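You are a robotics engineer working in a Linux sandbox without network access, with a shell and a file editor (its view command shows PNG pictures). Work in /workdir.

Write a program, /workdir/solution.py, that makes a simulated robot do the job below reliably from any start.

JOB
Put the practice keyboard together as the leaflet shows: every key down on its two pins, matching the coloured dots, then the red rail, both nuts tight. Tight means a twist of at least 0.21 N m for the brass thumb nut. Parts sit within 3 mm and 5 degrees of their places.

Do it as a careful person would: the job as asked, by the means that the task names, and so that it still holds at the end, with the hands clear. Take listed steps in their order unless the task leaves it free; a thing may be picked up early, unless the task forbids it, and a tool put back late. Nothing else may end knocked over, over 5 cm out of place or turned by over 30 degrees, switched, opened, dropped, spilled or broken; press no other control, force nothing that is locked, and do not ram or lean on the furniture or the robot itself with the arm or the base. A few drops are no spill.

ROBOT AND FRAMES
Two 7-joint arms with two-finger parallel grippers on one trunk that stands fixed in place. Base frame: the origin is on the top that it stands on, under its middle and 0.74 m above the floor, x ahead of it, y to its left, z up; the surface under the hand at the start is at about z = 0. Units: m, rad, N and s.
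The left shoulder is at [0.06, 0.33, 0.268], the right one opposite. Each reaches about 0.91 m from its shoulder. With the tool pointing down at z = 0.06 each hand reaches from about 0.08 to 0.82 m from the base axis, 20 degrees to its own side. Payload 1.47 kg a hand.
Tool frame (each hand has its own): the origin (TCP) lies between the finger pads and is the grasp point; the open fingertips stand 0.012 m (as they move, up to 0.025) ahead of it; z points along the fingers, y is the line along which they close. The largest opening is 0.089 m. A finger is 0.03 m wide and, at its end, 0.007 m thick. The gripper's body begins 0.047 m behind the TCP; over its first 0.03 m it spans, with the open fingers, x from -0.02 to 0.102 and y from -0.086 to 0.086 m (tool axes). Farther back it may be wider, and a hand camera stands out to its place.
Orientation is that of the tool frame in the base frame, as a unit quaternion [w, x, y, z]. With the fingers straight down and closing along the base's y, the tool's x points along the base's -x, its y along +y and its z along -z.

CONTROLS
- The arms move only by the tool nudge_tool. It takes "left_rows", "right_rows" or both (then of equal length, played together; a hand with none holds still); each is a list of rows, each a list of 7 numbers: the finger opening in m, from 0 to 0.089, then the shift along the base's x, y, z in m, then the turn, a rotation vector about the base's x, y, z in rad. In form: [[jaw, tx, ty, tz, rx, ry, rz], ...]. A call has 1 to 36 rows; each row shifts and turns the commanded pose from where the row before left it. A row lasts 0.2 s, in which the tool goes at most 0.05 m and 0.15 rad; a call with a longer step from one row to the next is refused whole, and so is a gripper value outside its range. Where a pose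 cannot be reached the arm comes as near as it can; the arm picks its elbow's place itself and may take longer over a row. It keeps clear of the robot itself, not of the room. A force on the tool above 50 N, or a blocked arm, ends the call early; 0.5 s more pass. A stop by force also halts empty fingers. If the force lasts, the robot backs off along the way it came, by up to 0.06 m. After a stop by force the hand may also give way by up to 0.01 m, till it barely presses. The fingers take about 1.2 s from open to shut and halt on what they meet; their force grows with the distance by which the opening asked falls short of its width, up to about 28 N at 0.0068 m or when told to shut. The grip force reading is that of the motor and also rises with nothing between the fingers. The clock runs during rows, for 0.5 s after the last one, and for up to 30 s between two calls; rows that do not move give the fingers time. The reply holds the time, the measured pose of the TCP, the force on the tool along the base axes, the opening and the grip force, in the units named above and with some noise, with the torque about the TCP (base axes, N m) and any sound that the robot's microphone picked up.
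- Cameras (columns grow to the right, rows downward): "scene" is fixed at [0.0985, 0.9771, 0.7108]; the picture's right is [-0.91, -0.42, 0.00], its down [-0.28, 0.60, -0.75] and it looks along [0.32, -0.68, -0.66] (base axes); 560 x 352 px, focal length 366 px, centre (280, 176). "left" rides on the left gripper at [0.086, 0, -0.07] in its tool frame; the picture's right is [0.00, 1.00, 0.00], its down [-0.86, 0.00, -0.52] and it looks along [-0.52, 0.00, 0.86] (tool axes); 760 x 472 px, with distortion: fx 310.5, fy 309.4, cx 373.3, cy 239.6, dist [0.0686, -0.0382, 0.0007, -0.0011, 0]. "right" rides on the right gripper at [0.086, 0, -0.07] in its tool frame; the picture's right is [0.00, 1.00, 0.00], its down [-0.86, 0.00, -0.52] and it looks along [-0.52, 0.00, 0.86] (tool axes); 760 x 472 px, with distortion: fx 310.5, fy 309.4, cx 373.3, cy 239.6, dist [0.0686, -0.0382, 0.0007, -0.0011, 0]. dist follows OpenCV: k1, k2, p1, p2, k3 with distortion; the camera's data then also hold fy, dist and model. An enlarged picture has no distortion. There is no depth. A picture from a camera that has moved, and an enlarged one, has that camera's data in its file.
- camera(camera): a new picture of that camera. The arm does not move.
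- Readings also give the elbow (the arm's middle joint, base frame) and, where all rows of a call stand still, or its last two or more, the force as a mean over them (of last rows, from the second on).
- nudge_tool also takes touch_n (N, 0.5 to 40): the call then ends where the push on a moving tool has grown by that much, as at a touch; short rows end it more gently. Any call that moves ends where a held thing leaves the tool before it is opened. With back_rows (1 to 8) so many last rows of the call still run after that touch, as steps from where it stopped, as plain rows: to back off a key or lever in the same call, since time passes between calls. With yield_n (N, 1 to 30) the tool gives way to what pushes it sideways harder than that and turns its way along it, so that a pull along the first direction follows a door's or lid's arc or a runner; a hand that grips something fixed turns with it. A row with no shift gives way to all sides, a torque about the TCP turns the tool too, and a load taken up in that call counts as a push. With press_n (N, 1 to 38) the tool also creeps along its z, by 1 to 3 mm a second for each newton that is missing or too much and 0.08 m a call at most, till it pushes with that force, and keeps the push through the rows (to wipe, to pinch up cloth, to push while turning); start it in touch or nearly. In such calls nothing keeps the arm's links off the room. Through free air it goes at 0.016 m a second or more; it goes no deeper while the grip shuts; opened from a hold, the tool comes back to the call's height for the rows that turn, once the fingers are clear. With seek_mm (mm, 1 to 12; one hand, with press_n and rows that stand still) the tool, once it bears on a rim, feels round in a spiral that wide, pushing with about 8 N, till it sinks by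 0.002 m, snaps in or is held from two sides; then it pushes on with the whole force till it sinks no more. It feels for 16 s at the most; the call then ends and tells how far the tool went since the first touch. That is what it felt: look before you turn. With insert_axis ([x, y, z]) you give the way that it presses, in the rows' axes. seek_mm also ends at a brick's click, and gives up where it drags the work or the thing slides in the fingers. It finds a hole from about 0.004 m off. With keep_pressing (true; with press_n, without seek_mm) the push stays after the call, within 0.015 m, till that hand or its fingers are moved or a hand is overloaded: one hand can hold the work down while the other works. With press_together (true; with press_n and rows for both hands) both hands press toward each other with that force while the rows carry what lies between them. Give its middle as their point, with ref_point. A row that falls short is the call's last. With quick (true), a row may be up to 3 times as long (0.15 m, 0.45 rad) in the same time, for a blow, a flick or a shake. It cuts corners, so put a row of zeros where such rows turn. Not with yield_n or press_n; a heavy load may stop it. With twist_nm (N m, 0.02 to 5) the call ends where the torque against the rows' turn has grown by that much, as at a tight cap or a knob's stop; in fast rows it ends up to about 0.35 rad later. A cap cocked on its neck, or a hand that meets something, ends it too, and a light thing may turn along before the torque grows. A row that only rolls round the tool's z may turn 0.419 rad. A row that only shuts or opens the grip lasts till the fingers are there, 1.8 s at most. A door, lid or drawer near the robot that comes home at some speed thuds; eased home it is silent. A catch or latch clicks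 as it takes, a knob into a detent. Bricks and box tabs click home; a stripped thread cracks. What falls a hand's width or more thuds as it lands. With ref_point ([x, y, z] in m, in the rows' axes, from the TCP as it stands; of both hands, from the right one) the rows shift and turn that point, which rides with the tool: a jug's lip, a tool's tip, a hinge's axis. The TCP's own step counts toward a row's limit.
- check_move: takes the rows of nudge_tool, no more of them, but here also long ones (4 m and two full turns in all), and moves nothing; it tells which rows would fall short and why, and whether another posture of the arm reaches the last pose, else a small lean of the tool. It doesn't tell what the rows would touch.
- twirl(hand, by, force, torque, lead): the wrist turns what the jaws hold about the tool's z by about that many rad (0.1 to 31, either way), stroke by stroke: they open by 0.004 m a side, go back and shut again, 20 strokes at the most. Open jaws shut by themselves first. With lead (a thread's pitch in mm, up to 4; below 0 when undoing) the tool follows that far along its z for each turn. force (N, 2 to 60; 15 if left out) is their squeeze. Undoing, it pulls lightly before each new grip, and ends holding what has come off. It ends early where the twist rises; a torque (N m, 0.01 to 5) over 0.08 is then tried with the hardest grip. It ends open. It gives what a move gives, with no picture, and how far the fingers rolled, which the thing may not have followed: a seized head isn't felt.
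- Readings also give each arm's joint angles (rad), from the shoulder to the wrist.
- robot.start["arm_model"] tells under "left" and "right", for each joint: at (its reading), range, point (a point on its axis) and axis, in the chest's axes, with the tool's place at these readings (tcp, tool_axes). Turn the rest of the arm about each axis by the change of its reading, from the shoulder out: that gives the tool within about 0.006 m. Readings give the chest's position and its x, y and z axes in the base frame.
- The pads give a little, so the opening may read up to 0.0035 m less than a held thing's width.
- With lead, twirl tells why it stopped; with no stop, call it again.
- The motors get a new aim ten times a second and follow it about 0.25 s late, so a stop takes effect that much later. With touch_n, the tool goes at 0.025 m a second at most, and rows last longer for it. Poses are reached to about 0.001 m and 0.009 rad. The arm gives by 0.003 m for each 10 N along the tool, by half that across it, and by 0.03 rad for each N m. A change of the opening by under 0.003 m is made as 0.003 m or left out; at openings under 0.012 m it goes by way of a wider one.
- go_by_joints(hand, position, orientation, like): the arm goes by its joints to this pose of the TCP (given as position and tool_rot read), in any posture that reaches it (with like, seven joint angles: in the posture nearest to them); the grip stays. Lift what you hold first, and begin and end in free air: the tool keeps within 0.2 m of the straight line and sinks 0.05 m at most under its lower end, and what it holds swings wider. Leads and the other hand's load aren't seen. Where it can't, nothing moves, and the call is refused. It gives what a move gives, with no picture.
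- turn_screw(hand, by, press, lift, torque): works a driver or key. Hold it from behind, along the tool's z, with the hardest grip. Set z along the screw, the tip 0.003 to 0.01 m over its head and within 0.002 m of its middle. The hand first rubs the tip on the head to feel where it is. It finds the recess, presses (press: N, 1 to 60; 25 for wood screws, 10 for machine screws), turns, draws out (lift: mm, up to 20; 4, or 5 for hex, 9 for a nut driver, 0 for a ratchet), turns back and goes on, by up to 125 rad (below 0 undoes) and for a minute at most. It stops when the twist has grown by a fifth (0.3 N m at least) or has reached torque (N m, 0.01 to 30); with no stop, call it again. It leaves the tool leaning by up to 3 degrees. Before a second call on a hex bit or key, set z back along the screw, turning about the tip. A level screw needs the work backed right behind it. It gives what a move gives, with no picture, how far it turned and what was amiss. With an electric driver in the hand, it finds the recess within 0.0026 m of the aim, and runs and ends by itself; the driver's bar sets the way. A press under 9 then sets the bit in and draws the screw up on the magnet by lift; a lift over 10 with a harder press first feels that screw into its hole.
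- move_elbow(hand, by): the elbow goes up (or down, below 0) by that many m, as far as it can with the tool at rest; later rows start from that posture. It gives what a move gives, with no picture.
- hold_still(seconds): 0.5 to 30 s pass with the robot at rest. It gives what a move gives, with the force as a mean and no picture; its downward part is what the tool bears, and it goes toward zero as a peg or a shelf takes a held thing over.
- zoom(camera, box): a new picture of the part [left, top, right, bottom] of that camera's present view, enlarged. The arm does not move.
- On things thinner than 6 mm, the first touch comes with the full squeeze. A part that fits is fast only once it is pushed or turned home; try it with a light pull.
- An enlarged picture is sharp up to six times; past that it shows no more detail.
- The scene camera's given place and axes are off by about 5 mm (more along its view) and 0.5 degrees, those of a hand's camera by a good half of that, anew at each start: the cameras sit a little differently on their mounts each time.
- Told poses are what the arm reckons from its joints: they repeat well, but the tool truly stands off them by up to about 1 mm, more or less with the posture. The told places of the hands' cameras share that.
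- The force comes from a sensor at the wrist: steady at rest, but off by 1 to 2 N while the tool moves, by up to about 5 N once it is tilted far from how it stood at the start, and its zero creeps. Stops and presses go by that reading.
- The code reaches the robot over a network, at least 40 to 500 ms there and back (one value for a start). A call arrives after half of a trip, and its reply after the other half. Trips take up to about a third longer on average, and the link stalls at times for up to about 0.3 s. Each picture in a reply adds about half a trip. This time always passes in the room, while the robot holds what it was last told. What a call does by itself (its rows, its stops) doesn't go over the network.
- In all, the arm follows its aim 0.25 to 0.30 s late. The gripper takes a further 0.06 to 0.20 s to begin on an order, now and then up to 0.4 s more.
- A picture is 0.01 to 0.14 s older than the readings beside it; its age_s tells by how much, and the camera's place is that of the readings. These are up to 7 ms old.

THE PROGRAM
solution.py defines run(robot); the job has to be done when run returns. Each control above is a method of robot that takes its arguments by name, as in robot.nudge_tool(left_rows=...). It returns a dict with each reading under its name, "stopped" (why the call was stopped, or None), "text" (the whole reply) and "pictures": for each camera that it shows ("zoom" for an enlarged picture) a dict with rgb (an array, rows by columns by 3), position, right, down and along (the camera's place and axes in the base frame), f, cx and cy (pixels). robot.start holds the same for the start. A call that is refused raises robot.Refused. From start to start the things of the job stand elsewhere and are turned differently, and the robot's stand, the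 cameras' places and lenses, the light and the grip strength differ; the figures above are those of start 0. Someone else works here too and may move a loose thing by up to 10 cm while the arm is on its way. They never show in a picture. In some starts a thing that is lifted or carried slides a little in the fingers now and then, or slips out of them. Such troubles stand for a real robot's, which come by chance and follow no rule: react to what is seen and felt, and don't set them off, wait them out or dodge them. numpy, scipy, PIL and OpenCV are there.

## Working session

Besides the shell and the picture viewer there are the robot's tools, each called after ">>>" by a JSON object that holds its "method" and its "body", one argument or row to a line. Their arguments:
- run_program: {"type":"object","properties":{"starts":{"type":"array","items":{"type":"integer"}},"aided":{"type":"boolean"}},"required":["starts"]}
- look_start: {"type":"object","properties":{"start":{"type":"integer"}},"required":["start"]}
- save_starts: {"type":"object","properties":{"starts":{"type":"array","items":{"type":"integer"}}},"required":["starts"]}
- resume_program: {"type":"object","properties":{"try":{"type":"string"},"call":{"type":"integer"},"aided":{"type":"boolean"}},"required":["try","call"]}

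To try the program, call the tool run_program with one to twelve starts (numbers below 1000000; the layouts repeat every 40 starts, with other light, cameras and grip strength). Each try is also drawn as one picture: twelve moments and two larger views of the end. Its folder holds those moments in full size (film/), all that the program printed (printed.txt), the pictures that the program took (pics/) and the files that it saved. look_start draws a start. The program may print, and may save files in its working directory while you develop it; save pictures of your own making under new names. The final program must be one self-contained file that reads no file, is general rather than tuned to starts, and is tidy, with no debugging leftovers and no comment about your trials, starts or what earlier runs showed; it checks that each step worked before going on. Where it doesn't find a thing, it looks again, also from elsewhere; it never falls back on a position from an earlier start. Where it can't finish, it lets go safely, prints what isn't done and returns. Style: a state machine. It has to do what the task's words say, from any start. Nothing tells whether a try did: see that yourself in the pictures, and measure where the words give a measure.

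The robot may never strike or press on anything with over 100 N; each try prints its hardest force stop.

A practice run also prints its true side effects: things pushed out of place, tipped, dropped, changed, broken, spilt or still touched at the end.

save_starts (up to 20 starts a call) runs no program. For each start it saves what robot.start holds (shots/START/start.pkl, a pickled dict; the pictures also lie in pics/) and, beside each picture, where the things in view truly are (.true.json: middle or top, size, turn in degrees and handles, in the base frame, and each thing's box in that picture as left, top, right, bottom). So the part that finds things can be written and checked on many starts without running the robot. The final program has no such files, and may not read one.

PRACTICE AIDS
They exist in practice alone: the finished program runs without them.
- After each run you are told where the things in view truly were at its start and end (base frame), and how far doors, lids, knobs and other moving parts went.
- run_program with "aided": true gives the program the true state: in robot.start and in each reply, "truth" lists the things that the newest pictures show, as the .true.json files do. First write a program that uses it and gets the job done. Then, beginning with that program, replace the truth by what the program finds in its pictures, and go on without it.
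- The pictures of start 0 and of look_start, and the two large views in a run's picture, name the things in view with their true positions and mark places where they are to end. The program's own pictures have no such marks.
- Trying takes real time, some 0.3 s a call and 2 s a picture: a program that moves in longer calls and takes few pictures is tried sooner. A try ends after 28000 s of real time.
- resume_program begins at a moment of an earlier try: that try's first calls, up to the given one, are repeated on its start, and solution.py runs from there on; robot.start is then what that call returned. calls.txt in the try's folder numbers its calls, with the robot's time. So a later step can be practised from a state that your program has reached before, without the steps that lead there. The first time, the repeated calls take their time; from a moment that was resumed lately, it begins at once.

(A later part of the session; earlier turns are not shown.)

```bash
cd /workdir; sed -n 1,370p src/f_machine.py
```

```text
class Assembly:
    """The state machine. Each state is the method of its name and returns the next state."""

    def __init__(self, robot):
        self.robot = robot
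        self.arms = [Arm(robot, "left"), Arm(robot, "right")]
        self.steps = leaflet()
        self.frame = None       # the frame's pose
        self.loose = []         # sightings of the parts that are not fitted yet
        self.leads = []         # places where a missing part may lie
        self.unfound = Counter()    # the parts that the last survey did not see
        self.viewed = np.zeros(TABLE_CELLS.shape[:2], bool)
        self.bare = np.zeros(TABLE_CELLS.shape[:2], bool)       # where the table's top has been seen
        self.field = None       # the table's cells among which the parts lay at first
        self.foreign = None     # those where other things stand, or the table has ended
        self.arm, self.step, self.plan = self.arms[0], self.steps[0], None
        self.held = None        # the part's pose in the hand, while one is held
        self.screw = None       # the hand's place on a nut that sits on its stud and is not tight yet
        self.placed = False     # whether the step's part has been let go in its seat and awaits its check
        self.failed = []        # hand poses at which a grasp came to nothing
        self.visits = Counter()

    def run(self):
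        state = State.ORIENT
        while state is not State.FINISH and self.visits[state] < MOST_VISITS * (4 if state is State.CHOOSE else 1):
            self.visits[state] += 1
            try:
                state = getattr(self, state.name.lower())()
            except (Halted, self.robot.Refused):
                state = State.RECOVER
        self.finish()

    # ------------------------------------------------------------ what is where

    def needed(self):
        return Counter(step.kind for step in self.steps if not step.fitted)

    def missing(self):
        return self.needed() - Counter(seen.kind for seen in self.loose)

    def screens(self):
        """What stands in the frame and may hide other things."""
        return [(SHAPES[step.kind], self.frame @ step.seat) for step in self.steps if step.fitted]

    def things(self, but=None):
        """The frame and all parts whose places are known, as (shape, pose)."""
        loose = [(SHAPES[seen.kind], seen.pose) for seen in self.loose if seen is not but]
        return [(SHAPES["frame"], self.frame), *self.screens(), *loose]

    def scenery(self):
        """These things, the table and what else stands there, as rows of a point and a material."""
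        other = self.foreign | self.by_robot(0.003)
        columns = (TABLE_CELLS[other][:, None] + grid(0, 0, np.arange(0, CLUTTER_HEIGHT, 0.01))).reshape(-1, 3)
        pieces = [(TABLE_CELLS[~other], MATERIAL_NAMES.index("table")), (columns, MATERIAL_NAMES.index("any"))]
        pieces += [(apply(where, shape.skin[:, :3]), shape.skin[:, 6]) for shape, where in self.things()]
        return np.vstack([np.c_[points, np.broadcast_to(material, len(points))] for points, material in pieces])

    def obstacles(self, but=None):
        """Points on top of these things."""
        return np.vstack([apply(self.frame, PIN_TIPS), *(shape.roof(where) for shape, where in self.things(but))])

    def in_frame(self, points, margin=0.0):
        return (np.abs(apply(inverse(self.frame), points)[..., :2]) - margin < (0.15, 0.113)).all(-1)

    def by_robot(self, margin):
        """The table's cells under and round the arms' bases and the trunk."""
        return (np.linalg.norm(TABLE_CELLS[..., None, :2] - self.arm.posts, axis=-1) < FEET + margin).any(-1)

    def clutter(self):
        """The cells under whatever else stands on the table."""
        return self.foreign & self.viewed

    def map_table(self):
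        """Notes the parts' field, and where no view has shown the table over a broad patch though no part lies there."""
        points = self.obstacles()
        self.field = within(TABLE_CELLS[..., :2], (0, points[:, 1].min() - 0.02), (FAR_LIMIT, points[:, 1].max() + 0.02))
        unseen = ~self.bare & (ndimage.distance_transform_edt(~on_cells(points)) * CELL > 0.02)
        unseen = ndimage.binary_closing(unseen, np.ones((5, 5)))
        broad = ndimage.binary_propagation(ndimage.binary_opening(unseen, np.ones((8, 8))), mask=unseen)
        shaded = self.by_robot(0.13) | within(TABLE_CELLS[..., :2], (0, -0.35), (0.25, 0.35))
        self.foreign = (broad | ndimage.binary_closing(broad, np.ones((13, 13)))) & ~shaded

    def take_stock(self, view, kinds, centre=None, radius=0.5):
        """Notes the parts of these kinds that a picture shows on the table, and returns them."""
        bare, shown = view.shows_table(TABLE_CELLS)
        self.viewed |= shown
        self.bare |= bare
        eye, nearer = view.camera[:3, 3], 1 - np.array([[FELT_Z], [STUD_TIP_Z]]) * MM / view.camera[2, 3]
        found = [seen for kind in kinds for seen in detect(view, kind, centre, radius)
                 if believable(seen) and min(arm.polar(seen.pose)[0] for arm in self.arms) < 0.8
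                 and not (self.screens() and self.in_frame(eye + nearer * (seen.pose[:3, 3] - eye)).any())]
        for seen in found:
            def same(other):
                near = apart(other.pose, seen.pose) < 0.018
                return other.kind == seen.kind and (near or seen.kind not in ("black", "nut"))
            if all(other.merit < seen.merit for other in self.loose if same(other)):
                self.loose = [other for other in self.loose if not same(other)] + [seen]
        return found

    def find_missing(self, views, cells, kinds):
        """The best account that a part of one of these kinds gives of what some pictures show over some cells."""
        scenery = self.scenery()
        remainders = [Remainder(view, scenery) for view in views]
        cells = cells & ~self.by_robot(0.008) & ~ndimage.binary_dilation(self.foreign, iterations=3)
        points = (TABLE_CELLS[cells][:, None] + grid(0, 0, np.arange(0.008, 0.11, 0.008))).reshape(-1, 3)
        found = [find_anyhow(remainders, kind, points[(points[:, 2] < 0.035) | self.in_frame(points, 0.1 * (kind != "nut"))])
                 for kind in kinds]
        for seen in found:
            seen.count *= (cells & on_cells(seen.middle[None])).any()
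        return max(found, key=lambda seen: seen.count * max(seen.colour, 0))

    def lose(self, part):
        self.loose = [seen for seen in self.loose if seen is not part]
        self.leads.append(part.middle)

    def holds_part(self):
        return self.arm.jaw == 0 and self.arm.opening > 0.005

    def see_held(self, view):
        """Measures the part in the fingers; tells whether it was seen there."""
        kind, pads = self.plan.part.kind, backed(self.plan.grasp.hand, -0.02)
        slides = [pads @ pose((x * MM, 0, z * MM), 0, pitch) @ inverse(pads)
                  for x, z, pitch in grid((-14, -7, 0, 7, 14), (-4, 0), (-0.15, 0, 0.15))]
        seen = search(view, kind, view.hand @ self.held, slides, RAIL_IN_HAND if kind == "rail" else IN_HAND)
        found = seen.share > 0.5 and seen.ends > 0.4
        if found:
            self.held = inverse(view.hand) @ seen.pose
        return found

    def see_frame(self, view, screens=()):
        """Measures the frame again; tells whether it was seen at or near its last place."""
        screens = [*self.screens(), *screens]
        seen = search(view, "dots", self.frame, ROUND_ABOUT, STANDING, screens, 0.7)
        found = seen.share > 0.6 and seen.count > 60
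        if found:
            self.frame = refit(view, "frame", seen.pose, STANDING, 1.5 * MM, screens).pose
        return found

    def find_frame(self):
        """Looks for the frame from higher up, in case it has been moved."""
        place = apply(self.frame, (DOTS_X * MM, 0.12 * np.cos(2.0 * sum(self.visits.values())), 0))
        self.arm.travel(self.arm.lookout(place, heading(self.arm.aim), 0.06, 0.45), self.load())
        for seen in detect(self.arm.look(), "dots", self.frame[:2, 3], 0.3)[:1]:
            if believable(seen):
                self.frame = flat(seen.pose)

    def load(self):
        return () if self.held is None else apply(self.held, SHAPES[self.plan.part.kind].corners)

    # ------------------------------------------------------------ planning

    def ways(self, part, arm):
        """Grasps of a part, each with the seat that it serves, if any, and what speaks against it."""
        kind, seat = part.kind, self.step.seat
        places = () if part.astray else fitting_places(kind)
        for along in places:
            against = abs(along - places[0])
            if kind == "nut":
                for yaw in np.arange(16) * np.pi / 8:
                    yield side_grasp(kind, 0, 0, yaw), seat @ pose(yaw=arm.side * np.pi / 2 - heading(self.frame) - yaw), 0
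            elif kind == "rail":
                for turn in (0, np.pi):
                    yield side_grasp(kind, along), seat @ pose(yaw=turn), against
                    yield side_grasp(kind, -along, 0, np.pi), seat @ pose(yaw=turn), against
            else:
                yield side_grasp(kind, along), seat, against
        if kind == "nut":
            yield from ((grasp, None, 1 + against) for grasp, against in turning_grasps(part.pose))
            return
        for quarter in (0, 1, -1, 2):
            if (part.pose @ pose(roll=quarter * np.pi / 2))[2, 2] < 0.55:
                continue
            for along, yaw, pitch in itertools.product(moving_places(kind), (0, np.pi), (0, 0.25, -0.25, 0.5, -0.5)):
                against = 1 + 3 * abs(along) + abs(pitch) + 0.5 * abs(quarter)
                yield side_grasp(kind, along, quarter, yaw, pitch), None, against
        if part.middle[2] < 0.03 and not self.in_frame(part.middle):
            others = np.vstack([self.obstacles(part), TABLE_CELLS[self.foreign | self.by_robot(0.04)]])
            yield from ((push, None, 3 + against) for push, against in pushes(part, others))

    def plans(self, part, arm):
        """The ways to take a part that are in an arm's reach, with their costs."""
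        points = np.vstack([self.obstacles(part), TABLE_CELLS[::2, ::2].reshape(-1, 3) - (0, 0, 0.003)])
        points, clutter = (points[np.linalg.norm(points[:, :2] - part.middle[:2], axis=1) < 0.26]
                           for points in (points, TABLE_CELLS[self.clutter()] + (0, 0, CLUTTER_HEIGHT)))
        margins = (0.009, 0.006, 0.003) if part.astray else (0.006, 0.002) if part.kind == "nut" else (0.0035, 0.002)
        if part.kind == "nut" and (self.by_robot(0.03) & on_cells(part.middle[None])).any():
            margins = (0.03,)       # wide open, the fingers pass on either side of the post
        stances = [(margin, 0, 100 * (margins[0] - margin)) for margin in margins]
        stances += [(0.003, roll, stances[-1][2] + 2 * abs(roll)) for roll in (0.1, -0.1, 0.2, -0.2) if part.kind != "nut"]
        for grasp, seat, cost in self.ways(part, arm):
            hand = part.pose @ grasp.hand
            reach = onward = np.linalg.norm(apply(hand, WRIST)[:2] - arm.shoulder)
            if seat is None:
                cost += 0.5 * arm.strain(hand)
            else:
                pick, place = arm.polar(hand), arm.polar(self.frame @ seat @ grasp.hand)
                onward = place[0]
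                cost += 0.02 * abs(pick[2] - place[2]) + 0.02 * abs(place[2] - np.pi)
                if arm.too_far(self.frame @ seat @ grasp.hand):
                    continue
            if reach < NEAREST or hand[2, 2] < 0.6 or arm.too_far(hand) or arm.too_far(backed(hand, HOVER)):
                continue
            cost += max(reach, onward) + 2 * max(0.26 - reach, 0) + 2 * (1 - hand[2, 2])
            cost += 100 * max(arm.intrusion(hand), arm.intrusion(approach(hand)))
            for margin, roll, against in stances if grasp.width else [(0, 0, 0)]:
                plan = Plan(cost + against, part, arm, grasp, grasp.width + 2 * margin, seat, roll)
                way = [plan.hand] if grasp.width else line(hand, pose(grasp.stroke) @ hand, 0.02) + [hand]
                room = min(gripper_clearance(there, plan.opening, points) for there in way)
                plan.cost += 20 * max(0.006 - room, 0) + 1000 * min(max(0.0015 - room, 0), 0.006)
                plan.cost += 150 * min(max(-gripper_clearance(plan.hand, plan.opening, clutter), 0), 0.02)
                plan.cost += 2 * sum(alike(other, plan.hand) for other in self.failed)
                yield plan
                if room > 0.003:
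                    break

    def best_plan(self, parts, arms):
        """The cheapest plan that an arm can carry out; that arm is given the room for it."""
        plans = [plan for part in parts for arm in arms for plan in self.plans(part, arm)]
        tried = []
        for plan in sorted(plans, key=lambda plan: plan.cost):
            if len(tried) == MOST_PLANS:
                break
            if any(other.arm is plan.arm and alike(other.hand, plan.hand) for other in tried):
                continue
            tried.append(plan)
            self.use(plan.arm)
            plan.arm.jaw = plan.opening
            from_posts = np.linalg.norm(plan.arm.posts - plan.hand[:2, 3], axis=1).min()
            easy = from_posts > 0.27 and plan.arm.polar(plan.hand)[0] < 0.6 and plan.hand[2, 2] > 0.99
            if easy or plan.arm.can_reach(plan.hand, 0.13 * (plan.part.kind != "nut")):
                return plan
        return None

    def free_spot(self, hand):
        """A pose on the table for the held part, with room round it and in easy reach of the hand that holds it so."""
        free = self.field & self.bare & ~on_cells(self.obstacles()) & ~self.by_robot(0.04)
        room = ndimage.distance_transform_edt(np.pad(free, 1))[1:-1, 1:-1] * CELL
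        room = np.minimum(room, ndimage.distance_transform_edt(~self.clutter()) * CELL / 3)
        fitter = min(self.arms, key=lambda other: other.polar(self.frame @ self.step.seat)[0])
        places, spots = TABLE_CELLS[::2, ::2].reshape(-1, 3), []
        gripper = apply(hand, MM * np.array(grid((-112, -70), (-25, 25), 63) + grid((-15, 15), (-30, 30), -25)))
        outline = np.vstack([SHAPES[self.plan.part.kind].corners, gripper[gripper[:, 2] < 0.09]])
        for yaw in heading(self.frame) + np.arange(12) * np.pi / 6:
            turned = pose(yaw=yaw)
            under = (places[:, None] + apply(turned, outline) - TABLE_CELLS[0, 0]) / CELL
            least = ndimage.map_coordinates(room, [under[..., 0], under[..., 1]], order=0).min(1)
            cost = 30 * np.maximum(0.03 - least, 0) + 0.03 * abs(wrap(yaw - heading(self.frame)))
            cost += 0.3 * np.linalg.norm(places[:, :2] - self.frame[:2, 3], axis=1) + self.arm.strain(turned @ hand, places)
            for user, wrist in ((self.arm, apply(turned @ hand, WRIST)), (fitter, np.zeros(3))):
                reach = np.linalg.norm((places + wrist)[:, :2] - user.shoulder, axis=1)
                from_posts = np.linalg.norm((places + wrist)[:, None, :2] - user.posts, axis=-1).min(1)
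                cost += 20 * np.maximum(np.abs(reach - 0.44) - 0.19, 0) + 20 * np.maximum(0.21 - from_posts, 0)
            spots.append((cost.min(), pose(places[cost.argmin()], yaw)))
        spots = [spot for _, spot in sorted(spots, key=lambda entry: entry[0])]
        untried = [spot for spot in spots if not any(alike(other, spot @ hand) for other in self.failed)]
        return next((spot for spot in untried[:6] if self.arm.can_reach(spot @ hand)), (untried + spots)[0])

    def release_pose(self):
        """The held part's pose in the frame as it is let go."""
        if self.step.kind == "nut":
            return raised(self.plan.seat, 0.004)
        return self.plan.seat if self.step.kind == "rail" else key_release(self.step, self.held)

    # ------------------------------------------------------------ small actions

    def park(self, arm):
        parked = pose((0.25, 0.62 * arm.side, HIGH), 1.3 * arm.side)
        if np.linalg.norm(arm.aim[:3, 3] - parked[:3, 3]) > 0.02:
            arm.rise_to(HIGH - 0.1)
            arm.unwind()
            arm.rise_to(HIGH)
            arm.travel(parked)
            arm.take_posture(parked, PARKED_JOINTS)

    def use(self, arm):
        """Makes room for one arm by parking the other at its own side."""
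        for self.arm in self.arms:
            if self.arm is not arm:
                self.park(self.arm)
        self.arm = arm

    def let_go(self):
        self.held = None
        self.arm.grip(self.arm.opening + 0.006)

    def adopt(self, plan):
        """Returns the state that begins to carry out a plan."""
        self.plan = plan
        return State.GRASP if plan.grasp.width else State.PUSH

    def lift(self):
        """Takes the held part up till all of it is clear of the things on the table; a nut goes the way the hand came."""
        if self.plan.part.kind == "nut" and self.arm.aim[2, 3] < CARRY_HEIGHT - 0.04:
            self.arm.move(self.arm.drawn_in(approach(self.arm.aim)))
        lowest = apply(self.arm.aim, self.load())[:, 2].min()
        self.arm.rise_to(max(CARRY_HEIGHT, self.arm.aim[2, 3] + 0.11 - lowest))

    def panorama(self):
        """Yields pictures of the whole table, each time from slightly different places."""
        aside = 0.03 * np.sin(2.0 * (self.visits[State.ORIENT] + self.visits[State.SURVEY] - 1))
        for arm in self.arms:
            arm.jaw = OPEN
            arm.rise_to(HIGH)
        for arm in sorted(self.arms, key=lambda arm: arm is not self.arm):
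            self.use(arm)
            arm.unwind()
            for x, y, yaw in LOOKOUTS:
                arm.follow(arm.route(camera_over((x + abs(aside), (y + aside) * arm.side, 0.46), yaw * arm.side, 0.3)))
                yield arm.look()

    def circle(self, place, back, height):
        """Pictures of a place from four sides."""
        self.use(min(self.arms, key=lambda arm: abs(np.linalg.norm(place[:2] - arm.shoulder) - 0.42)))
        arm, views = self.arm, []
        arm.jaw = OPEN
        arm.unwind()
        turns = 0.7 + 0.25 * np.sin(2.0 * self.visits[State.HUNT]) + np.arange(4) * 1.45
        for turn in turns[::-1] if arm.polar(arm.aim)[2] > np.pi else turns:
            arm.follow(arm.route(arm.lookout(place, arm.polar(pose(place))[1] + turn * arm.side, back, height)))
            views.append(arm.look())
        return views

    def examine(self, views, place):
        """Settles what lies round a place, from several pictures of it."""
        near = [seen for seen in self.loose if np.linalg.norm((seen.middle - place)[:2]) < 0.2]
        self.loose = [seen for seen in self.loose if seen not in near]
        self.loose += filter(None, (confirm_standing(views, seen) for seen in near))
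        cells = np.linalg.norm((TABLE_CELLS - place)[..., :2], axis=-1) < 0.22
        while self.missing():
            seen = self.find_missing(views, cells, self.missing())
            if seen.colour < BORNE_OUT * (1 + (seen.kind == "nut")) or seen.count < 0.07 * len(SHAPES[seen.kind].skin):
                break
            self.loose.append(confirm_standing(views, seen) or seen)

    # ------------------------------------------------------------ states

    def orient(self):
        """Looks for the frame, by its row of coloured dots."""
        for view in self.panorama():
            for seen in filter(believable, detect(view, "dots")):
                self.frame = flat(seen.pose)
                return State.CALIBRATE
        return State.ORIENT

    def calibrate(self):
        """Finds how each camera sits on its hand, from the frame seen under several turns."""
        for arm in self.arms:
            if arm.calibrated:
                continue
            self.use(arm)
            arm.unwind()
            views, frames = [], {}
            for x, y, z, yaw, tilt in STUDY:
                arm.follow(arm.route(pose(self.frame[:3, 3]) @ camera_over((x, y * arm.side, z), yaw * arm.side, tilt)))
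                views.append(view := arm.look())
                dots = detect(view, "dots", self.frame[:2, 3], 0.2)
                guess = next((seen.pose for seen in dots if seen.colour > 0.6), self.frame)
                seen = search(view, "frame", flat(guess), ROUND_ABOUT, UNCALIBRATED, enough=0.72)
                if seen.share > 0.6:
                    self.frame = frames[view] = refit(view, "frame", seen.pose, UNCALIBRATED).pose
            if len(frames) < 3:
                return State.ORIENT
            mount_error, frame, share = find_mount_error(views, frames)
            if share < 0.6:
                return State.ORIENT
            arm.mount_error, arm.calibrated, self.frame = mount_error, True, frame
        return State.SURVEY

    def survey(self):
        """Looks over the whole table for the loose parts."""
```

```bash
cd /workdir; sed -n 371,720p src/f_machine.py
```

```text
        self.loose, views = [], []
        for view in self.panorama():
            views.append(view)
            self.take_stock(view, self.needed())
        found, self.loose = sorted(self.loose, key=lambda seen: -seen.share * seen.colour), []
        for seen in found:
            if self.missing()[seen.kind]:
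                self.loose.append(seen)
        if self.field is None:
            self.map_table()
        self.unfound = self.missing()
        traces = [self.find_missing(views, self.viewed, [kind]) for kind in self.unfound]
        self.leads = [trace.middle for trace in traces if trace.count > 0]
        return State.CHOOSE

    def choose(self):
        """Takes the leaflet's next step, and settles the part and the arm for it. Fallen parts are seen to first."""
        step = next((step for step in self.steps if not step.fitted), None)
        if step is None:
            return State.FINISH
        if step is not self.step:
            self.step, self.visits, self.failed = step, Counter(), []
        self.arm.rise_to(CARRY_HEIGHT)
        self.unfound &= self.missing()
        if self.missing() and self.leads:
            return State.HUNT
        self.leads = []
        if self.missing() - self.unfound:
            return State.SURVEY
        astray = sorted((seen for seen in self.loose if seen.astray), key=lambda seen: -seen.middle[2])
        for parts in [*([seen] for seen in astray), [seen for seen in self.loose if seen.kind == step.kind]]:
            plan = self.best_plan(parts, self.arms)
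            if plan is not None:
                first = self.adopt(plan)
                return first if plan.part.astray else State.LOCATE
        return State.SURVEY

    def hunt(self):
        """Looks round a place where a missing part may lie, any way up and on top of anything.

        A fallen part that is found off the pictures' middle, or is small, gets a second and closer look.
        """
        place = self.leads.pop()
        views = self.circle(place, 0.13, 0.35)
        self.examine(views, place)
        for seen in self.loose:
            off = np.linalg.norm((seen.middle - place)[:2])
            if seen.astray and off < 0.3 and (off > 0.07 or seen.kind == "nut"):
                closer = self.circle(seen.middle, *((0.11, 0.24) if seen.kind == "nut" else (0.13, 0.33)))
                self.examine(views + closer, seen.middle)
                break
        return State.CHOOSE

    def locate(self):
        """Looks at the chosen part and its neighbours from close by, and from elsewhere if it is not there."""
        arm, expected = self.arm, self.plan.part
        arm.jaw = OPEN
        arm.unwind()
        self.loose.remove(expected)
        yaw = heading(self.plan.hand) + 0.6 * np.sin(2.0 * self.visits[State.HUNT])
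        for turn, back, height in ((0, 0.06, 0.26), (0.8, 0.1, 0.45)):
            arm.follow(arm.route(arm.lookout(expected.pose[:3, 3], yaw + turn, back, height)))
            view = arm.look()
            found = self.take_stock(view, [expected.kind], expected.pose[:2, 3], 0.28)
            if self.missing()[expected.kind]:
                found += filter(None, [confirm_standing([view], expected)])
            near = [seen for seen in found if apart(seen.pose, expected.pose) < 0.02]
            if near or not self.missing()[expected.kind]:
                break
        if not near:
            self.leads.append(expected.middle)
            return State.CHOOSE
        part = near[0]
        self.loose = [seen for seen in self.loose if seen.kind != part.kind or apart(seen.pose, part.pose) > 0.018]
        for other in self.loose:
            if apart(other.pose, part.pose) < 0.25 and not other.astray:
                seen = refit(view, other.kind, flat(other.pose), reach=7 * MM)
                if seen.share > 0.6 and seen.count > 40:
                    other.pose = seen.pose
        self.loose.append(part)
        plan = self.best_plan([part], [arm])
        if plan is None:
            self.failed.append(self.plan.hand)
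            return State.CHOOSE
        return self.adopt(plan)

    def push(self):
        """Pushes a part that the fingers cannot get round out into the open, where it is looked for afresh."""
        arm, plan = self.arm, self.plan
        arm.unwind()
        self.failed.append(plan.hand)
        if self.close_on_part():
            arm.feel(pose(plan.grasp.stroke) @ arm.aim)
            plan.part.pose = pose(plan.grasp.stroke) @ plan.part.pose
        self.lose(plan.part)
        arm.withdraw()
        return State.CHOOSE

    def grasp(self):
        """Grips the part. One that is missed more than once is looked for afresh."""
        arm, plan = self.arm, self.plan
        arm.unwind()
        self.failed.append(plan.hand)
        holding = self.close_on_part() and arm.opening > 0.008
        as_planned = abs(arm.opening - plan.grasp.width) < 0.004
        if not holding or not (as_planned or plan.part.astray):
            arm.grip(max(arm.opening + 0.004 * (arm.jaw == 0), plan.opening))
            arm.withdraw()
            if plan.part.astray or len(self.failed) > 1:
                self.lose(plan.part)
            return State.CHOOSE
        self.failed.pop()
        self.loose.remove(plan.part)
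        self.held = inverse(plan.grasp.hand)
        if plan.seat is not None:
            return State.CARRY
        return State.HANDOVER if plan.grasp.quarter and as_planned else State.SHIFT

    def close_on_part(self):
        """Goes down to the part, checks its place once more if it is to be fitted, and shuts the fingers."""
        arm, plan = self.arm, self.plan
        arm.jaw = plan.opening
        arm.travel(approach(plan.hand))
        if arm.feel(backed(plan.hand, HOVER)) > NEAR_ENOUGH:
            return False
        if plan.seat is not None:
            view = arm.look()
            if plan.part.kind == "nut" and upturned_nut([view], flat(plan.part.pose)):
                plan.part.astray = True
                return False
            seen = refit(view, plan.part.kind, flat(plan.part.pose), reach=3 * MM)
            if seen.share < 0.5 or seen.colour < 0.2 or seen.ends < 0.4 or apart(seen.pose, plan.part.pose) > 0.004:
                return False
            plan.part.pose = flat(seen.pose)
        if arm.feel(plan.hand) > NEAR_ENOUGH:
            return False
        arm.grip(0)
        return True

    def handover(self):
        """Rights a toppled part by a quarter turn: it is held out aslant, and the other hand takes it by its next face."""
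        giver, plan, given = self.arm, self.plan, self.plan.grasp
        taker = next(arm for arm in self.arms if arm is not giver)
        way = -np.copysign(1, given.along)
        quarter = given.quarter - np.sign(given.quarter)
        taken = side_grasp(plan.part.kind, given.along + 0.11 * way, quarter, np.pi * (way > 0))
        between = pose(roll=-(given.quarter + taken.quarter) * np.pi / 4) @ pose((-(given.along + taken.along) / 2, 0, 0))
        where = max((pose(MEETING, yaw) @ between for yaw in (0, np.pi)),
                    key=lambda option: (option @ given.hand)[1, 2] * giver.side)
        self.lift()
        giver.travel(where @ given.hand, self.load())
        taker.jaw = taken.width + 0.035
        taker.travel(backed(where @ taken.hand, 0.09))
        if taker.feel(where @ taken.hand) < NEAR_ENOUGH:
            taker.grip(0)
        passed = taker.jaw == 0 and abs(taker.opening - taken.width) < 0.005
        if passed:
            self.arm, self.held, plan.arm, plan.grasp = taker, inverse(taken.hand), taker, taken
        free = giver if passed else taker
        free.grip(free.opening + 0.025)
        free.withdraw(0.09)
        self.use(self.arm)
        return State.HANDOVER if passed and taken.quarter else State.SHIFT

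    def shift(self):
        """Sets the part down at a free spot. Unless it is then sure to stand upright, it is looked for afresh."""
        arm, kind, grasp = self.arm, self.plan.part.kind, self.plan.grasp
        lying = raised(grasp.lying, -apply(grasp.lying, SHAPES[kind].skin[:, :3])[:, 2].min())
        self.lift()
        spot = self.free_spot(lying @ grasp.hand)
        self.failed.append(spot @ lying @ grasp.hand)
        arm.bring(raised(spot @ lying @ grasp.hand, 0.12), self.load())
        if not self.holds_part():
            return State.RECOVER
        sure = lying[2, 2] > 0.99 and abs(arm.opening - grasp.width) < 0.004
        sure = sure and not (kind == "nut" and self.plan.part.astray) and self.see_held(arm.look())
        if arm.feel(raised(spot @ lying, -0.001) @ inverse(self.held)) > NEAR_ENOUGH and not arm.reply["stopped"]:
            raise Halted
        self.failed.pop()
        self.let_go()
        self.loose.append(Sighting(kind, spot))
        if not sure:
            self.lose(self.loose[-1])
        arm.withdraw()
        return State.CHOOSE

    def carry(self):
        """Brings the part over the frame and measures both in one picture."""
        arm, kind, again = self.arm, self.step.kind, self.visits[State.CARRY] - 1
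        hand = self.plan.seat @ self.plan.grasp.hand
        over = self.frame @ camera_over((-0.04, 0.6 * hand[1, 3] + 0.03 * np.sin(2.0 * again), 0.27), heading(hand), 0.4)
        self.lift()
        arm.bring(over, self.load())
        view = arm.look()
        if not self.holds_part() or not self.see_held(view):
            return State.RECOVER
        if not self.see_frame(view, [(SHAPES[kind], view.hand @ self.held)]) and again % 3 < 2:
            self.find_frame()
            return State.CARRY
        return State.LOWER

    def lower(self):
        """Lowers the part on its pins or studs, feeling round over their tips where the fit is close."""
        arm, kind, again = self.arm, self.step.kind, self.visits[State.LOWER] - 1
        goal = self.release_pose()
        tips = (STUD_TIP_Z if kind in ("rail", "nut") else PIN_TIP_Z) * MM - goal[2, 3]
        snags, radius, lean, ends = [(tips - 0.004, tips + 0.002)], again % 5 * 0.45 * MM, 0, [(0, 0, 0)]
        if kind == "rail":
            snags, radius = [(tips - 0.007, tips + 0.005)], 0.7 * MM + radius / 2
            lean, ends = -0.03 * np.sign(self.plan.grasp.along), grid((-STUD_Y * MM, STUD_Y * MM), 0, 0)
        elif kind == "nut":
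            radius = 0
        else:
            snags, ends = snags + [(0, 0.007)], grid((-0.105, 0), 0, 0)
        top = snags[0][1]
        arm.move(self.frame @ raised(goal, top + 0.004) @ pose(pitch=lean) @ inverse(self.held))
        if not self.see_held(arm.look()):
            return State.RECOVER
        goal = self.release_pose()
        way = [self.frame @ part @ inverse(self.held) for part in descent(goal, top, snags, radius, lean)]
        if kind != "nut":
            arm.follow(way, touch_n=TOUCH + 2 * (radius > 0))
        else:
            arm.feel(way[-1], 0.001, 9)
            arm.stir(way[-1])
        view = arm.look()
        if not self.holds_part():
            return State.RECOVER
        seen = self.see_held(view)
        short = (apply(inverse(self.frame) @ view.hand @ self.held, ends) - apply(goal, ends))[:, 2].max()
        if not seen or short > (0.005 if kind == "rail" else 0.003 if kind != "nut" else 0.004):
            arm.move(raised(arm.aim, top + 0.01), 0.01)
            return State.SHIFT if again % 5 == 4 else State.CARRY
        if kind == "nut":
            self.screw = pose((arm.hand @ self.held)[:3, 3] + (0, 0, self.plan.grasp.hand[2, 3]))
            return State.TIGHTEN
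        return State.RELEASE

    def tighten(self):
        """Screws the nut down stroke by stroke, till two strokes in a row end at the twist asked for."""
        arm, lowest = self.arm, self.step.seat[2, 3] + self.plan.grasp.hand[2, 3]
        bearing = arm.polar(self.screw)[1] + 0.15 * arm.side
        yaws = np.linspace(*sorted((bearing, 1.75 * arm.side), reverse=True), 20)
        if self.held is None:
            arm.jaw = self.plan.opening
            arm.travel(raised(self.screw @ pose(yaw=yaws[0]), 0.04))
            arm.feel(self.screw @ pose(yaw=yaws[0]))
        stops = 0
        for stroke in range(MOST_STROKES):
            push = arm.reading("force") * (1, 1, 0)
            if np.linalg.norm(push) > FIRM:
                self.screw = pose(GIVE * push) @ self.screw     # the hand turns beside the stud
            self.let_go()
            arm.move(self.screw @ pose(yaw=yaws[0]))
            arm.grip(0)
            if abs(arm.opening - self.plan.grasp.width) > 0.004:
                self.leads.append(self.screw[:3, 3])
                self.screw = None
                return State.RECOVER
            sunk = np.minimum(PITCH * (yaws[0] - yaws) / (2 * np.pi), max(self.screw[2, 3] - lowest, 0))
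            way = [self.screw @ pose((0, 0, -z), yaw) for yaw, z in zip(yaws[1:], sunk[1:])]
            arm.follow(way, twist_nm=TIGHT if stroke < 0.75 * MOST_STROKES else JUST_TIGHT)
            self.screw = raised(self.screw, -np.interp(-heading(arm.hand), -yaws, sunk))
            stops = stops + 1 if "torque" in (arm.reply["stopped"] or "") else 0
            if stops == 2:
                return State.RELEASE
        self.let_go()
        return State.FINISH

    def release(self):
        self.placed = True
        self.let_go()
        self.arm.withdraw()
        return State.INSPECT

    def inspect(self):
        """Looks whether the part lies in its seat. If three views do not show it there, it is fitted anew."""
        arm, step, again = self.arm, self.step, (self.visits[State.INSPECT] - 1) % 3
        y = step.seat[1, 3]
        aside = 0.4 * y if step.kind in ("rail", "nut") else y - np.copysign(0.11, y)
        yaw = heading(self.plan.seat @ self.plan.grasp.hand) + (0, 0.4, -0.4)[again]
        arm.rise_to(0.14)
        arm.travel(self.frame @ camera_over((-0.045, aside, 0.27 + 0.02 * again), yaw, 0.4))
        view = arm.look()
        framed = self.see_frame(view, [(SHAPES[step.kind], self.frame @ step.seat)])
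        seat = self.frame @ step.seat
        seen = refit(view, step.kind, seat, SEATED, screens=self.screens())
        points = SHAPES[step.kind].corners
        off = apply(inverse(seat) @ seen.pose, points) - points
        down = off[:, 2].max() < (0.002 if step.kind == "nut" else 0.0045)
        step.fitted = seen.share > 0.6 and seen.colour > 0.12 and down and np.abs(off[:, :2]).max() < 0.003
        if not step.fitted and not framed:
            self.find_frame()
        if not step.fitted and (again < 2 or not framed):
            return State.INSPECT
        self.placed = False
        if step.fitted:
            self.screw = None
            return State.CHOOSE
        self.leads.append(seat[:3, 3])
        return State.CHOOSE if self.screw is None else State.TIGHTEN

    def recover(self):
        """After a move that was stopped or a part that is not where it was: backs off and takes stock."""
        arm = self.arm
        arm.grip(arm.jaw)
        if self.held is not None and not self.holds_part():
            self.leads.append(apply(arm.hand @ self.held, SHAPES[self.plan.part.kind].middle))
            self.held = None
        if self.held is None:
            arm.grip(min(max(arm.opening + 0.004, 0.015), OPEN))
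        with suppress(Halted):
            arm.rise_to(np.clip(arm.aim[2, 3] + 0.03, CARRY_HEIGHT, HIGH), 0.02)
        self.use(arm)
        arm.unwind(self.load())
        if self.held is not None:
            return State.SHIFT if self.plan.seat is None or self.visits[State.RECOVER] % 2 == 0 else State.CARRY
        if self.placed:
            return State.INSPECT
        if self.screw is not None:
            return State.TIGHTEN
        if not all(arm.calibrated for arm in self.arms):
            return State.ORIENT
        return State.SURVEY if self.field is None else State.CHOOSE

    def finish(self):
        """Puts down what is still held, takes the hands away and tells what is not done."""
        for _ in range(4):
            try:
                if self.held is not None and self.holds_part():
                    self.shift()
                for arm in self.arms:
                    self.park(arm)
                break
            except (Halted, self.robot.Refused):
                with suppress(Halted, self.robot.Refused):
                    self.recover()
        else:
            print("A hand could not be moved clear.")
        for step in self.steps:
            if not step.fitted:
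                print(f"Not done: {step.name}")


def run(robot):
    Assembly(robot).run()
```

```bash
cd /workdir; awk 'length>120{print FILENAME":"FNR": "length}' src/*.py; python3 - <<'E'
import ast,re,glob,collections
s=''.join(open(f).read() for f in sorted(glob.glob('src/[a-y]_*.py')))
t=ast.parse(s)
names=collections.Counter()
for n in ast.walk(t):
    if isinstance(n,ast.Name) and isinstance(n.ctx,ast.Load): names[n.id]+=1
    if isinstance(n,ast.Attribute) and isinstance(n.ctx,ast.Load): names[n.attr]+=1
for n in ast.walk(t):
    if isinstance(n,(ast.FunctionDef,ast.ClassDef)) and not names[n.name]: print('def',n.name)
    if isinstance(n,ast.Name) and isinstance(n.ctx,ast.Store) and not names[n.id] and n.id!='_': print('name',n.id,n.lineno)
    if isinstance(n,ast.Attribute) and isinstance(n.ctx,ast.Store) and not names[n.attr]: print('attr',n.attr,n.lineno)
    if isinstance(n,ast.alias) and not names[(n.asname or n.name).split('.')[0]]: print('import',n.name)
for f in ast.walk(t):
    if isinstance(f,ast.FunctionDef):
        loads={n.id for n in ast.walk(f) if isinstance(n,ast.Name) and isinstance(n.ctx,ast.Load)}
        for n in ast.walk(f):
            if isinstance(n,ast.Name) and isinstance(n.ctx,ast.Store) and n.id not in loads and n.id!='_': print('local',f.name,n.id)
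        for a in f.args.args:
            if a.arg not in loads and a.arg!='self': print('arg',f.name,a.arg)
for m in re.findall(r'^    "([a-z ]+)": \(\(',s,re.M):
    if s.count('"%s"'%m)<2: print('material',m)
E
cat x_log.py | head -150
```

```text
src/b_shapes.py:110: 122
src/c_vision.py:82: 122
src/d_arm.py:127: 124
src/d_arm.py:131: 128
src/e_job.py:75: 125
src/e_job.py:155: 121
src/f_machine.py:74: 121
src/f_machine.py:76: 121
src/f_machine.py:106: 125
src/f_machine.py:160: 123
src/f_machine.py:189: 123
src/f_machine.py:248: 124
src/f_machine.py:292: 122
src/f_machine.py:511: 123
src/f_machine.py:517: 122
src/f_machine.py:561: 121
def __init__
def __init__
def __init__
def __init__
def __init__
def orient
def calibrate
def survey
def choose
def hunt
def locate
def handover
def carry
def tighten
def release
def inspect

import time
np.set_printoptions(suppress=True,linewidth=200,precision=2)
def f6(T): v=step_between(np.eye(4),T); return "["+" ".join(f"{x*1e3:.1f}" for x in v[:3])+" | "+" ".join(f"{x*1e3:.0f}" for x in v[3:])+"]"
def rpy(T): return np.degrees(Rotation.from_matrix(T[:3,:3]).as_euler('ZYX')).round(0)
def extra(r): return [l for l in r['text'].split('\n') if not l.startswith(('left_','right_','chest','t:','truth','stops so far','stopped in','left joints','right joints'))]
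LOG=open('log.txt','w')
def log(*a): print(*a,file=LOG,flush=True)
class Counting:
    def __init__(s,r): s.r=r; s.n=0; s.p=0; s.start=r.start; s.Refused=r.Refused; s.t=0; s.truth=None; s.grip=0
    def __getattr__(s,name):
        f=getattr(s.r,name)
        def g(**k):
            s.n+=1
            try: out=f(**k)
            except s.Refused as e: log('      ! REFUSED',name,e); raise
            s.t=out.get('t',s.t); s.grip=max(s.grip,out.get('left_gripper_force',0),out.get('right_gripper_force',0))
            if name=='camera':
                s.p+=1; s.truth=out.get('truth')
                for t in s.truth or []:
                    key=(t['name'],tuple(np.round(np.array(t['centre'])*100)),round(t['tilt']/10))
                    if t['tilt']>=3 and key not in SEEN and CUR[1].held is None and 'leaflet' not in t['name']: SEEN.add(key); log('      ? tilted',s.p+2,t['name'],t['centre'],t['yaw'],t['tilt'])
            if name=='check_move' and 'every row is in reach' not in out: log('      ~ check',out['text'][:170].replace('\n',' '))
            if name=='go_by_joints': log('      ~ joints',np.round(out[k['hand']+'_joint angles'],1))
            if name not in('camera','zoom','check_move') and (extra(out) or out['stopped']): log('      !',s.n,name,(out['stopped'] or '').split('; the comm')[0][:110],[e[:200] for e in extra(out)],np.round(out[CUR[1].arm.name+'_position'],3))
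            return out
        return g
def _wrap():
    global refit,detect,search,find_mount_error,find_anyhow
    r0,d0,s0,m0,a0=refit,detect,search,find_mount_error,find_anyhow; quiet=[0]
    def say(w,kind,guess,s): log(f'    p{CUR[0].p+2} {w} {kind} {f6(inverse(guess)@s.pose)} sh {s.share:.2f} e {s.ends:.2f} n {s.count} col {s.colour:.2f}')
    def refit(view,kind,guess,*a,**k):
        s=r0(view,kind,guess,*a,**k)
        if not quiet[0] and k.get('glare',True) and not (SEQ and SEQ[-1] in('locate','hunt','calibrate')): say('fit',kind,guess,s)
        return s
    def search(view,kind,guess,*a,**k):
        quiet[0]+=1; s=s0(view,kind,guess,*a,**k); quiet[0]-=1; (SEQ[-1]=='calibrate' and s.share>.72) or say('search',kind,guess,s); return s
    def find_anyhow(views,kind,points):
        s=a0(views,kind,points); log(f'    p{CUR[0].p+2} anyhow {kind}',(s.middle*1e3).round(0),rpy(s.pose) if kind!='nut' else f'az {np.degrees(np.arctan2(s.pose[1,2],s.pose[0,2])):.0f} tilt {np.degrees(np.arccos(np.clip(s.pose[2,2],-1,1))):.0f}',f'{s.colour:.2f} {s.count:.0f}'); return s
    def find_mount_error(*a):
        out=m0(*a); log('    mount',out[0]*1e3,f6(out[1]),out[2],len(a[0])); return out
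    def detect(view,kind,centre=None,radius=.5,*a,**k):
        quiet[0]+=1; out=d0(view,kind,centre,radius,*a,**k); quiet[0]-=1
        if centre is not None: log(f'    p{CUR[0].p+2} detect {kind}',' ; '.join(f'{f6(s.pose)} {s.share:.2f} {s.count} {s.colour:.2f}' for s in out[:6] if s.share>.4))
        return out
    for st in State:
        def mk(f,name):
            def g(self):
                a=self.arm; SEQ.append(name)
                log(f'{name} call {self.robot.n} t {self.robot.t}',self.step.name,a.name,'elbow z',a.reading('elbow')[2],a.reading('joint angles').round(1))
                if name=='hunt':
                    import pickle; pickle.dump(dict(p=self.robot.p+3,loose=[(s.kind,s.pose,s.astray) for s in self.loose],frame=self.frame,lead=self.leads[-1],fit=[s.fitted for s in self.steps],foreign=self.foreign,mount={b.name:b.mount_error for b in self.arms}),open(f'hunt{self.robot.n}.pkl','wb'))
                if name=='choose':
                    import pickle,zlib; open(f'state{self.robot.n}.z','wb').write(zlib.compress(pickle.dumps(dict(p=self.robot.p+3,loose=[(s.kind,s.pose,s.share,s.ends,s.count,s.colour,s.astray) for s in self.loose],frame=self.frame,leads=self.leads,fit=[s.fitted for s in self.steps],foreign=self.foreign,viewed=self.viewed,bare=self.bare,field=self.field,unfound=self.unfound,arm=self.arm.name,mount={b.name:b.mount_error for b in self.arms}))))
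                n0=self.robot.n
                out=f(self); a=self.arm
                if name=='hunt':
                    H=pickle.load(open(f'hunt{n0}.pkl','rb')); H.update(q=self.robot.p+3,truth=self.robot.truth,found=[(s.kind,s.pose,s.astray) for s in self.loose]); pickle.dump(H,open(f'hunt{n0}.pkl','wb'))
                    for t in self.robot.truth or []:
                        if 'nut' in t['name'] and self.step.kind=='nut': log('      ? truth nut',t['centre'],t['yaw'],t['tilt'])
                if name=='survey': log('    '+' ; '.join(f'{s.kind} {s.pose[0,3]:.3f} {s.pose[1,3]:.3f} {np.degrees(heading(s.pose)):.0f} {s.share:.2f} {s.colour:.2f}' for s in self.loose))
                if name in('survey','hunt'): log('    missing',dict(self.missing()),'astray',[s.kind for s in self.loose if s.astray])
                if name in('choose','locate') and out in(State.LOCATE,State.GRASP,State.PUSH): p=self.plan; g=p.grasp; log(f'    plan {p.part.kind} {p.arm.name} cost {p.cost:.2f} open {p.opening:.4f} w {g.width:.4f} along {g.along:.3f} roll {p.roll} q {g.quarter} left {np.degrees(np.arccos(min(g.lying[2,2],1))) if g.width else 0:.0f} {g.stroke if not g.width else str()}',p.hand[:3,3].round(3)*1e3,rpy(p.hand),'SHIFT' if p.seat is None else '')
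                if name in('lower','grasp','carry','tighten','handover','shift'): log('    F',a.reading('force'),a.reading('ft_torque'),'w',a.opening,'held',f6(self.plan.grasp.hand@self.held) if self.held is not None else '',f'short {getattr(self,"short",0)*1e3:.1f}' if name=='lower' else '',out.name)
                if name=='tighten': log('    pushes',*PUSH); PUSH.clear()
                if name=='inspect': log('    off',np.abs(self.off[:,:2]).max(0)*1e3,(self.off[:,2].min()*1e3).round(1),(self.off[:,2].max()*1e3).round(1),out.name)
                return out
            return g
        setattr(Assembly,st.name.lower(),mk(getattr(Assembly,st.name.lower()),st.name.lower()))
_follow=Arm.follow
def follow(self,poses,**k):
    ok=_follow(self,poses,**k)
    if 'press_n' in k: log('      ~ stir',f6(inverse(poses[-1])@self.hand),self.reading('force'))
    if 'twist_nm' in k: PUSH.append(int(round(np.linalg.norm(self.reading('force')[:2]))))
    if not ok and not self.reply['stopped'] and 'press_n' not in k: log('      ~ miss',self.name,f6(inverse(poses[-1])@self.hand),self.reading('force'))
    return ok
Arm.follow=follow
PUSH=[];CUR=[];SEQ=[];SEEN=set()
_wrap()
def run(robot):
    r=Counting(robot); CUR.append(r); A=Assembly(r); CUR.append(A); t=time.time(); A.run()
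    print('fitted',sum(s.fitted for s in A.steps),{k[:4]:v for k,v in Counter(SEQ).items()},'grip',r.grip,f'real {time.time()-t:.0f} cpu {time.process_time():.0f}')
```

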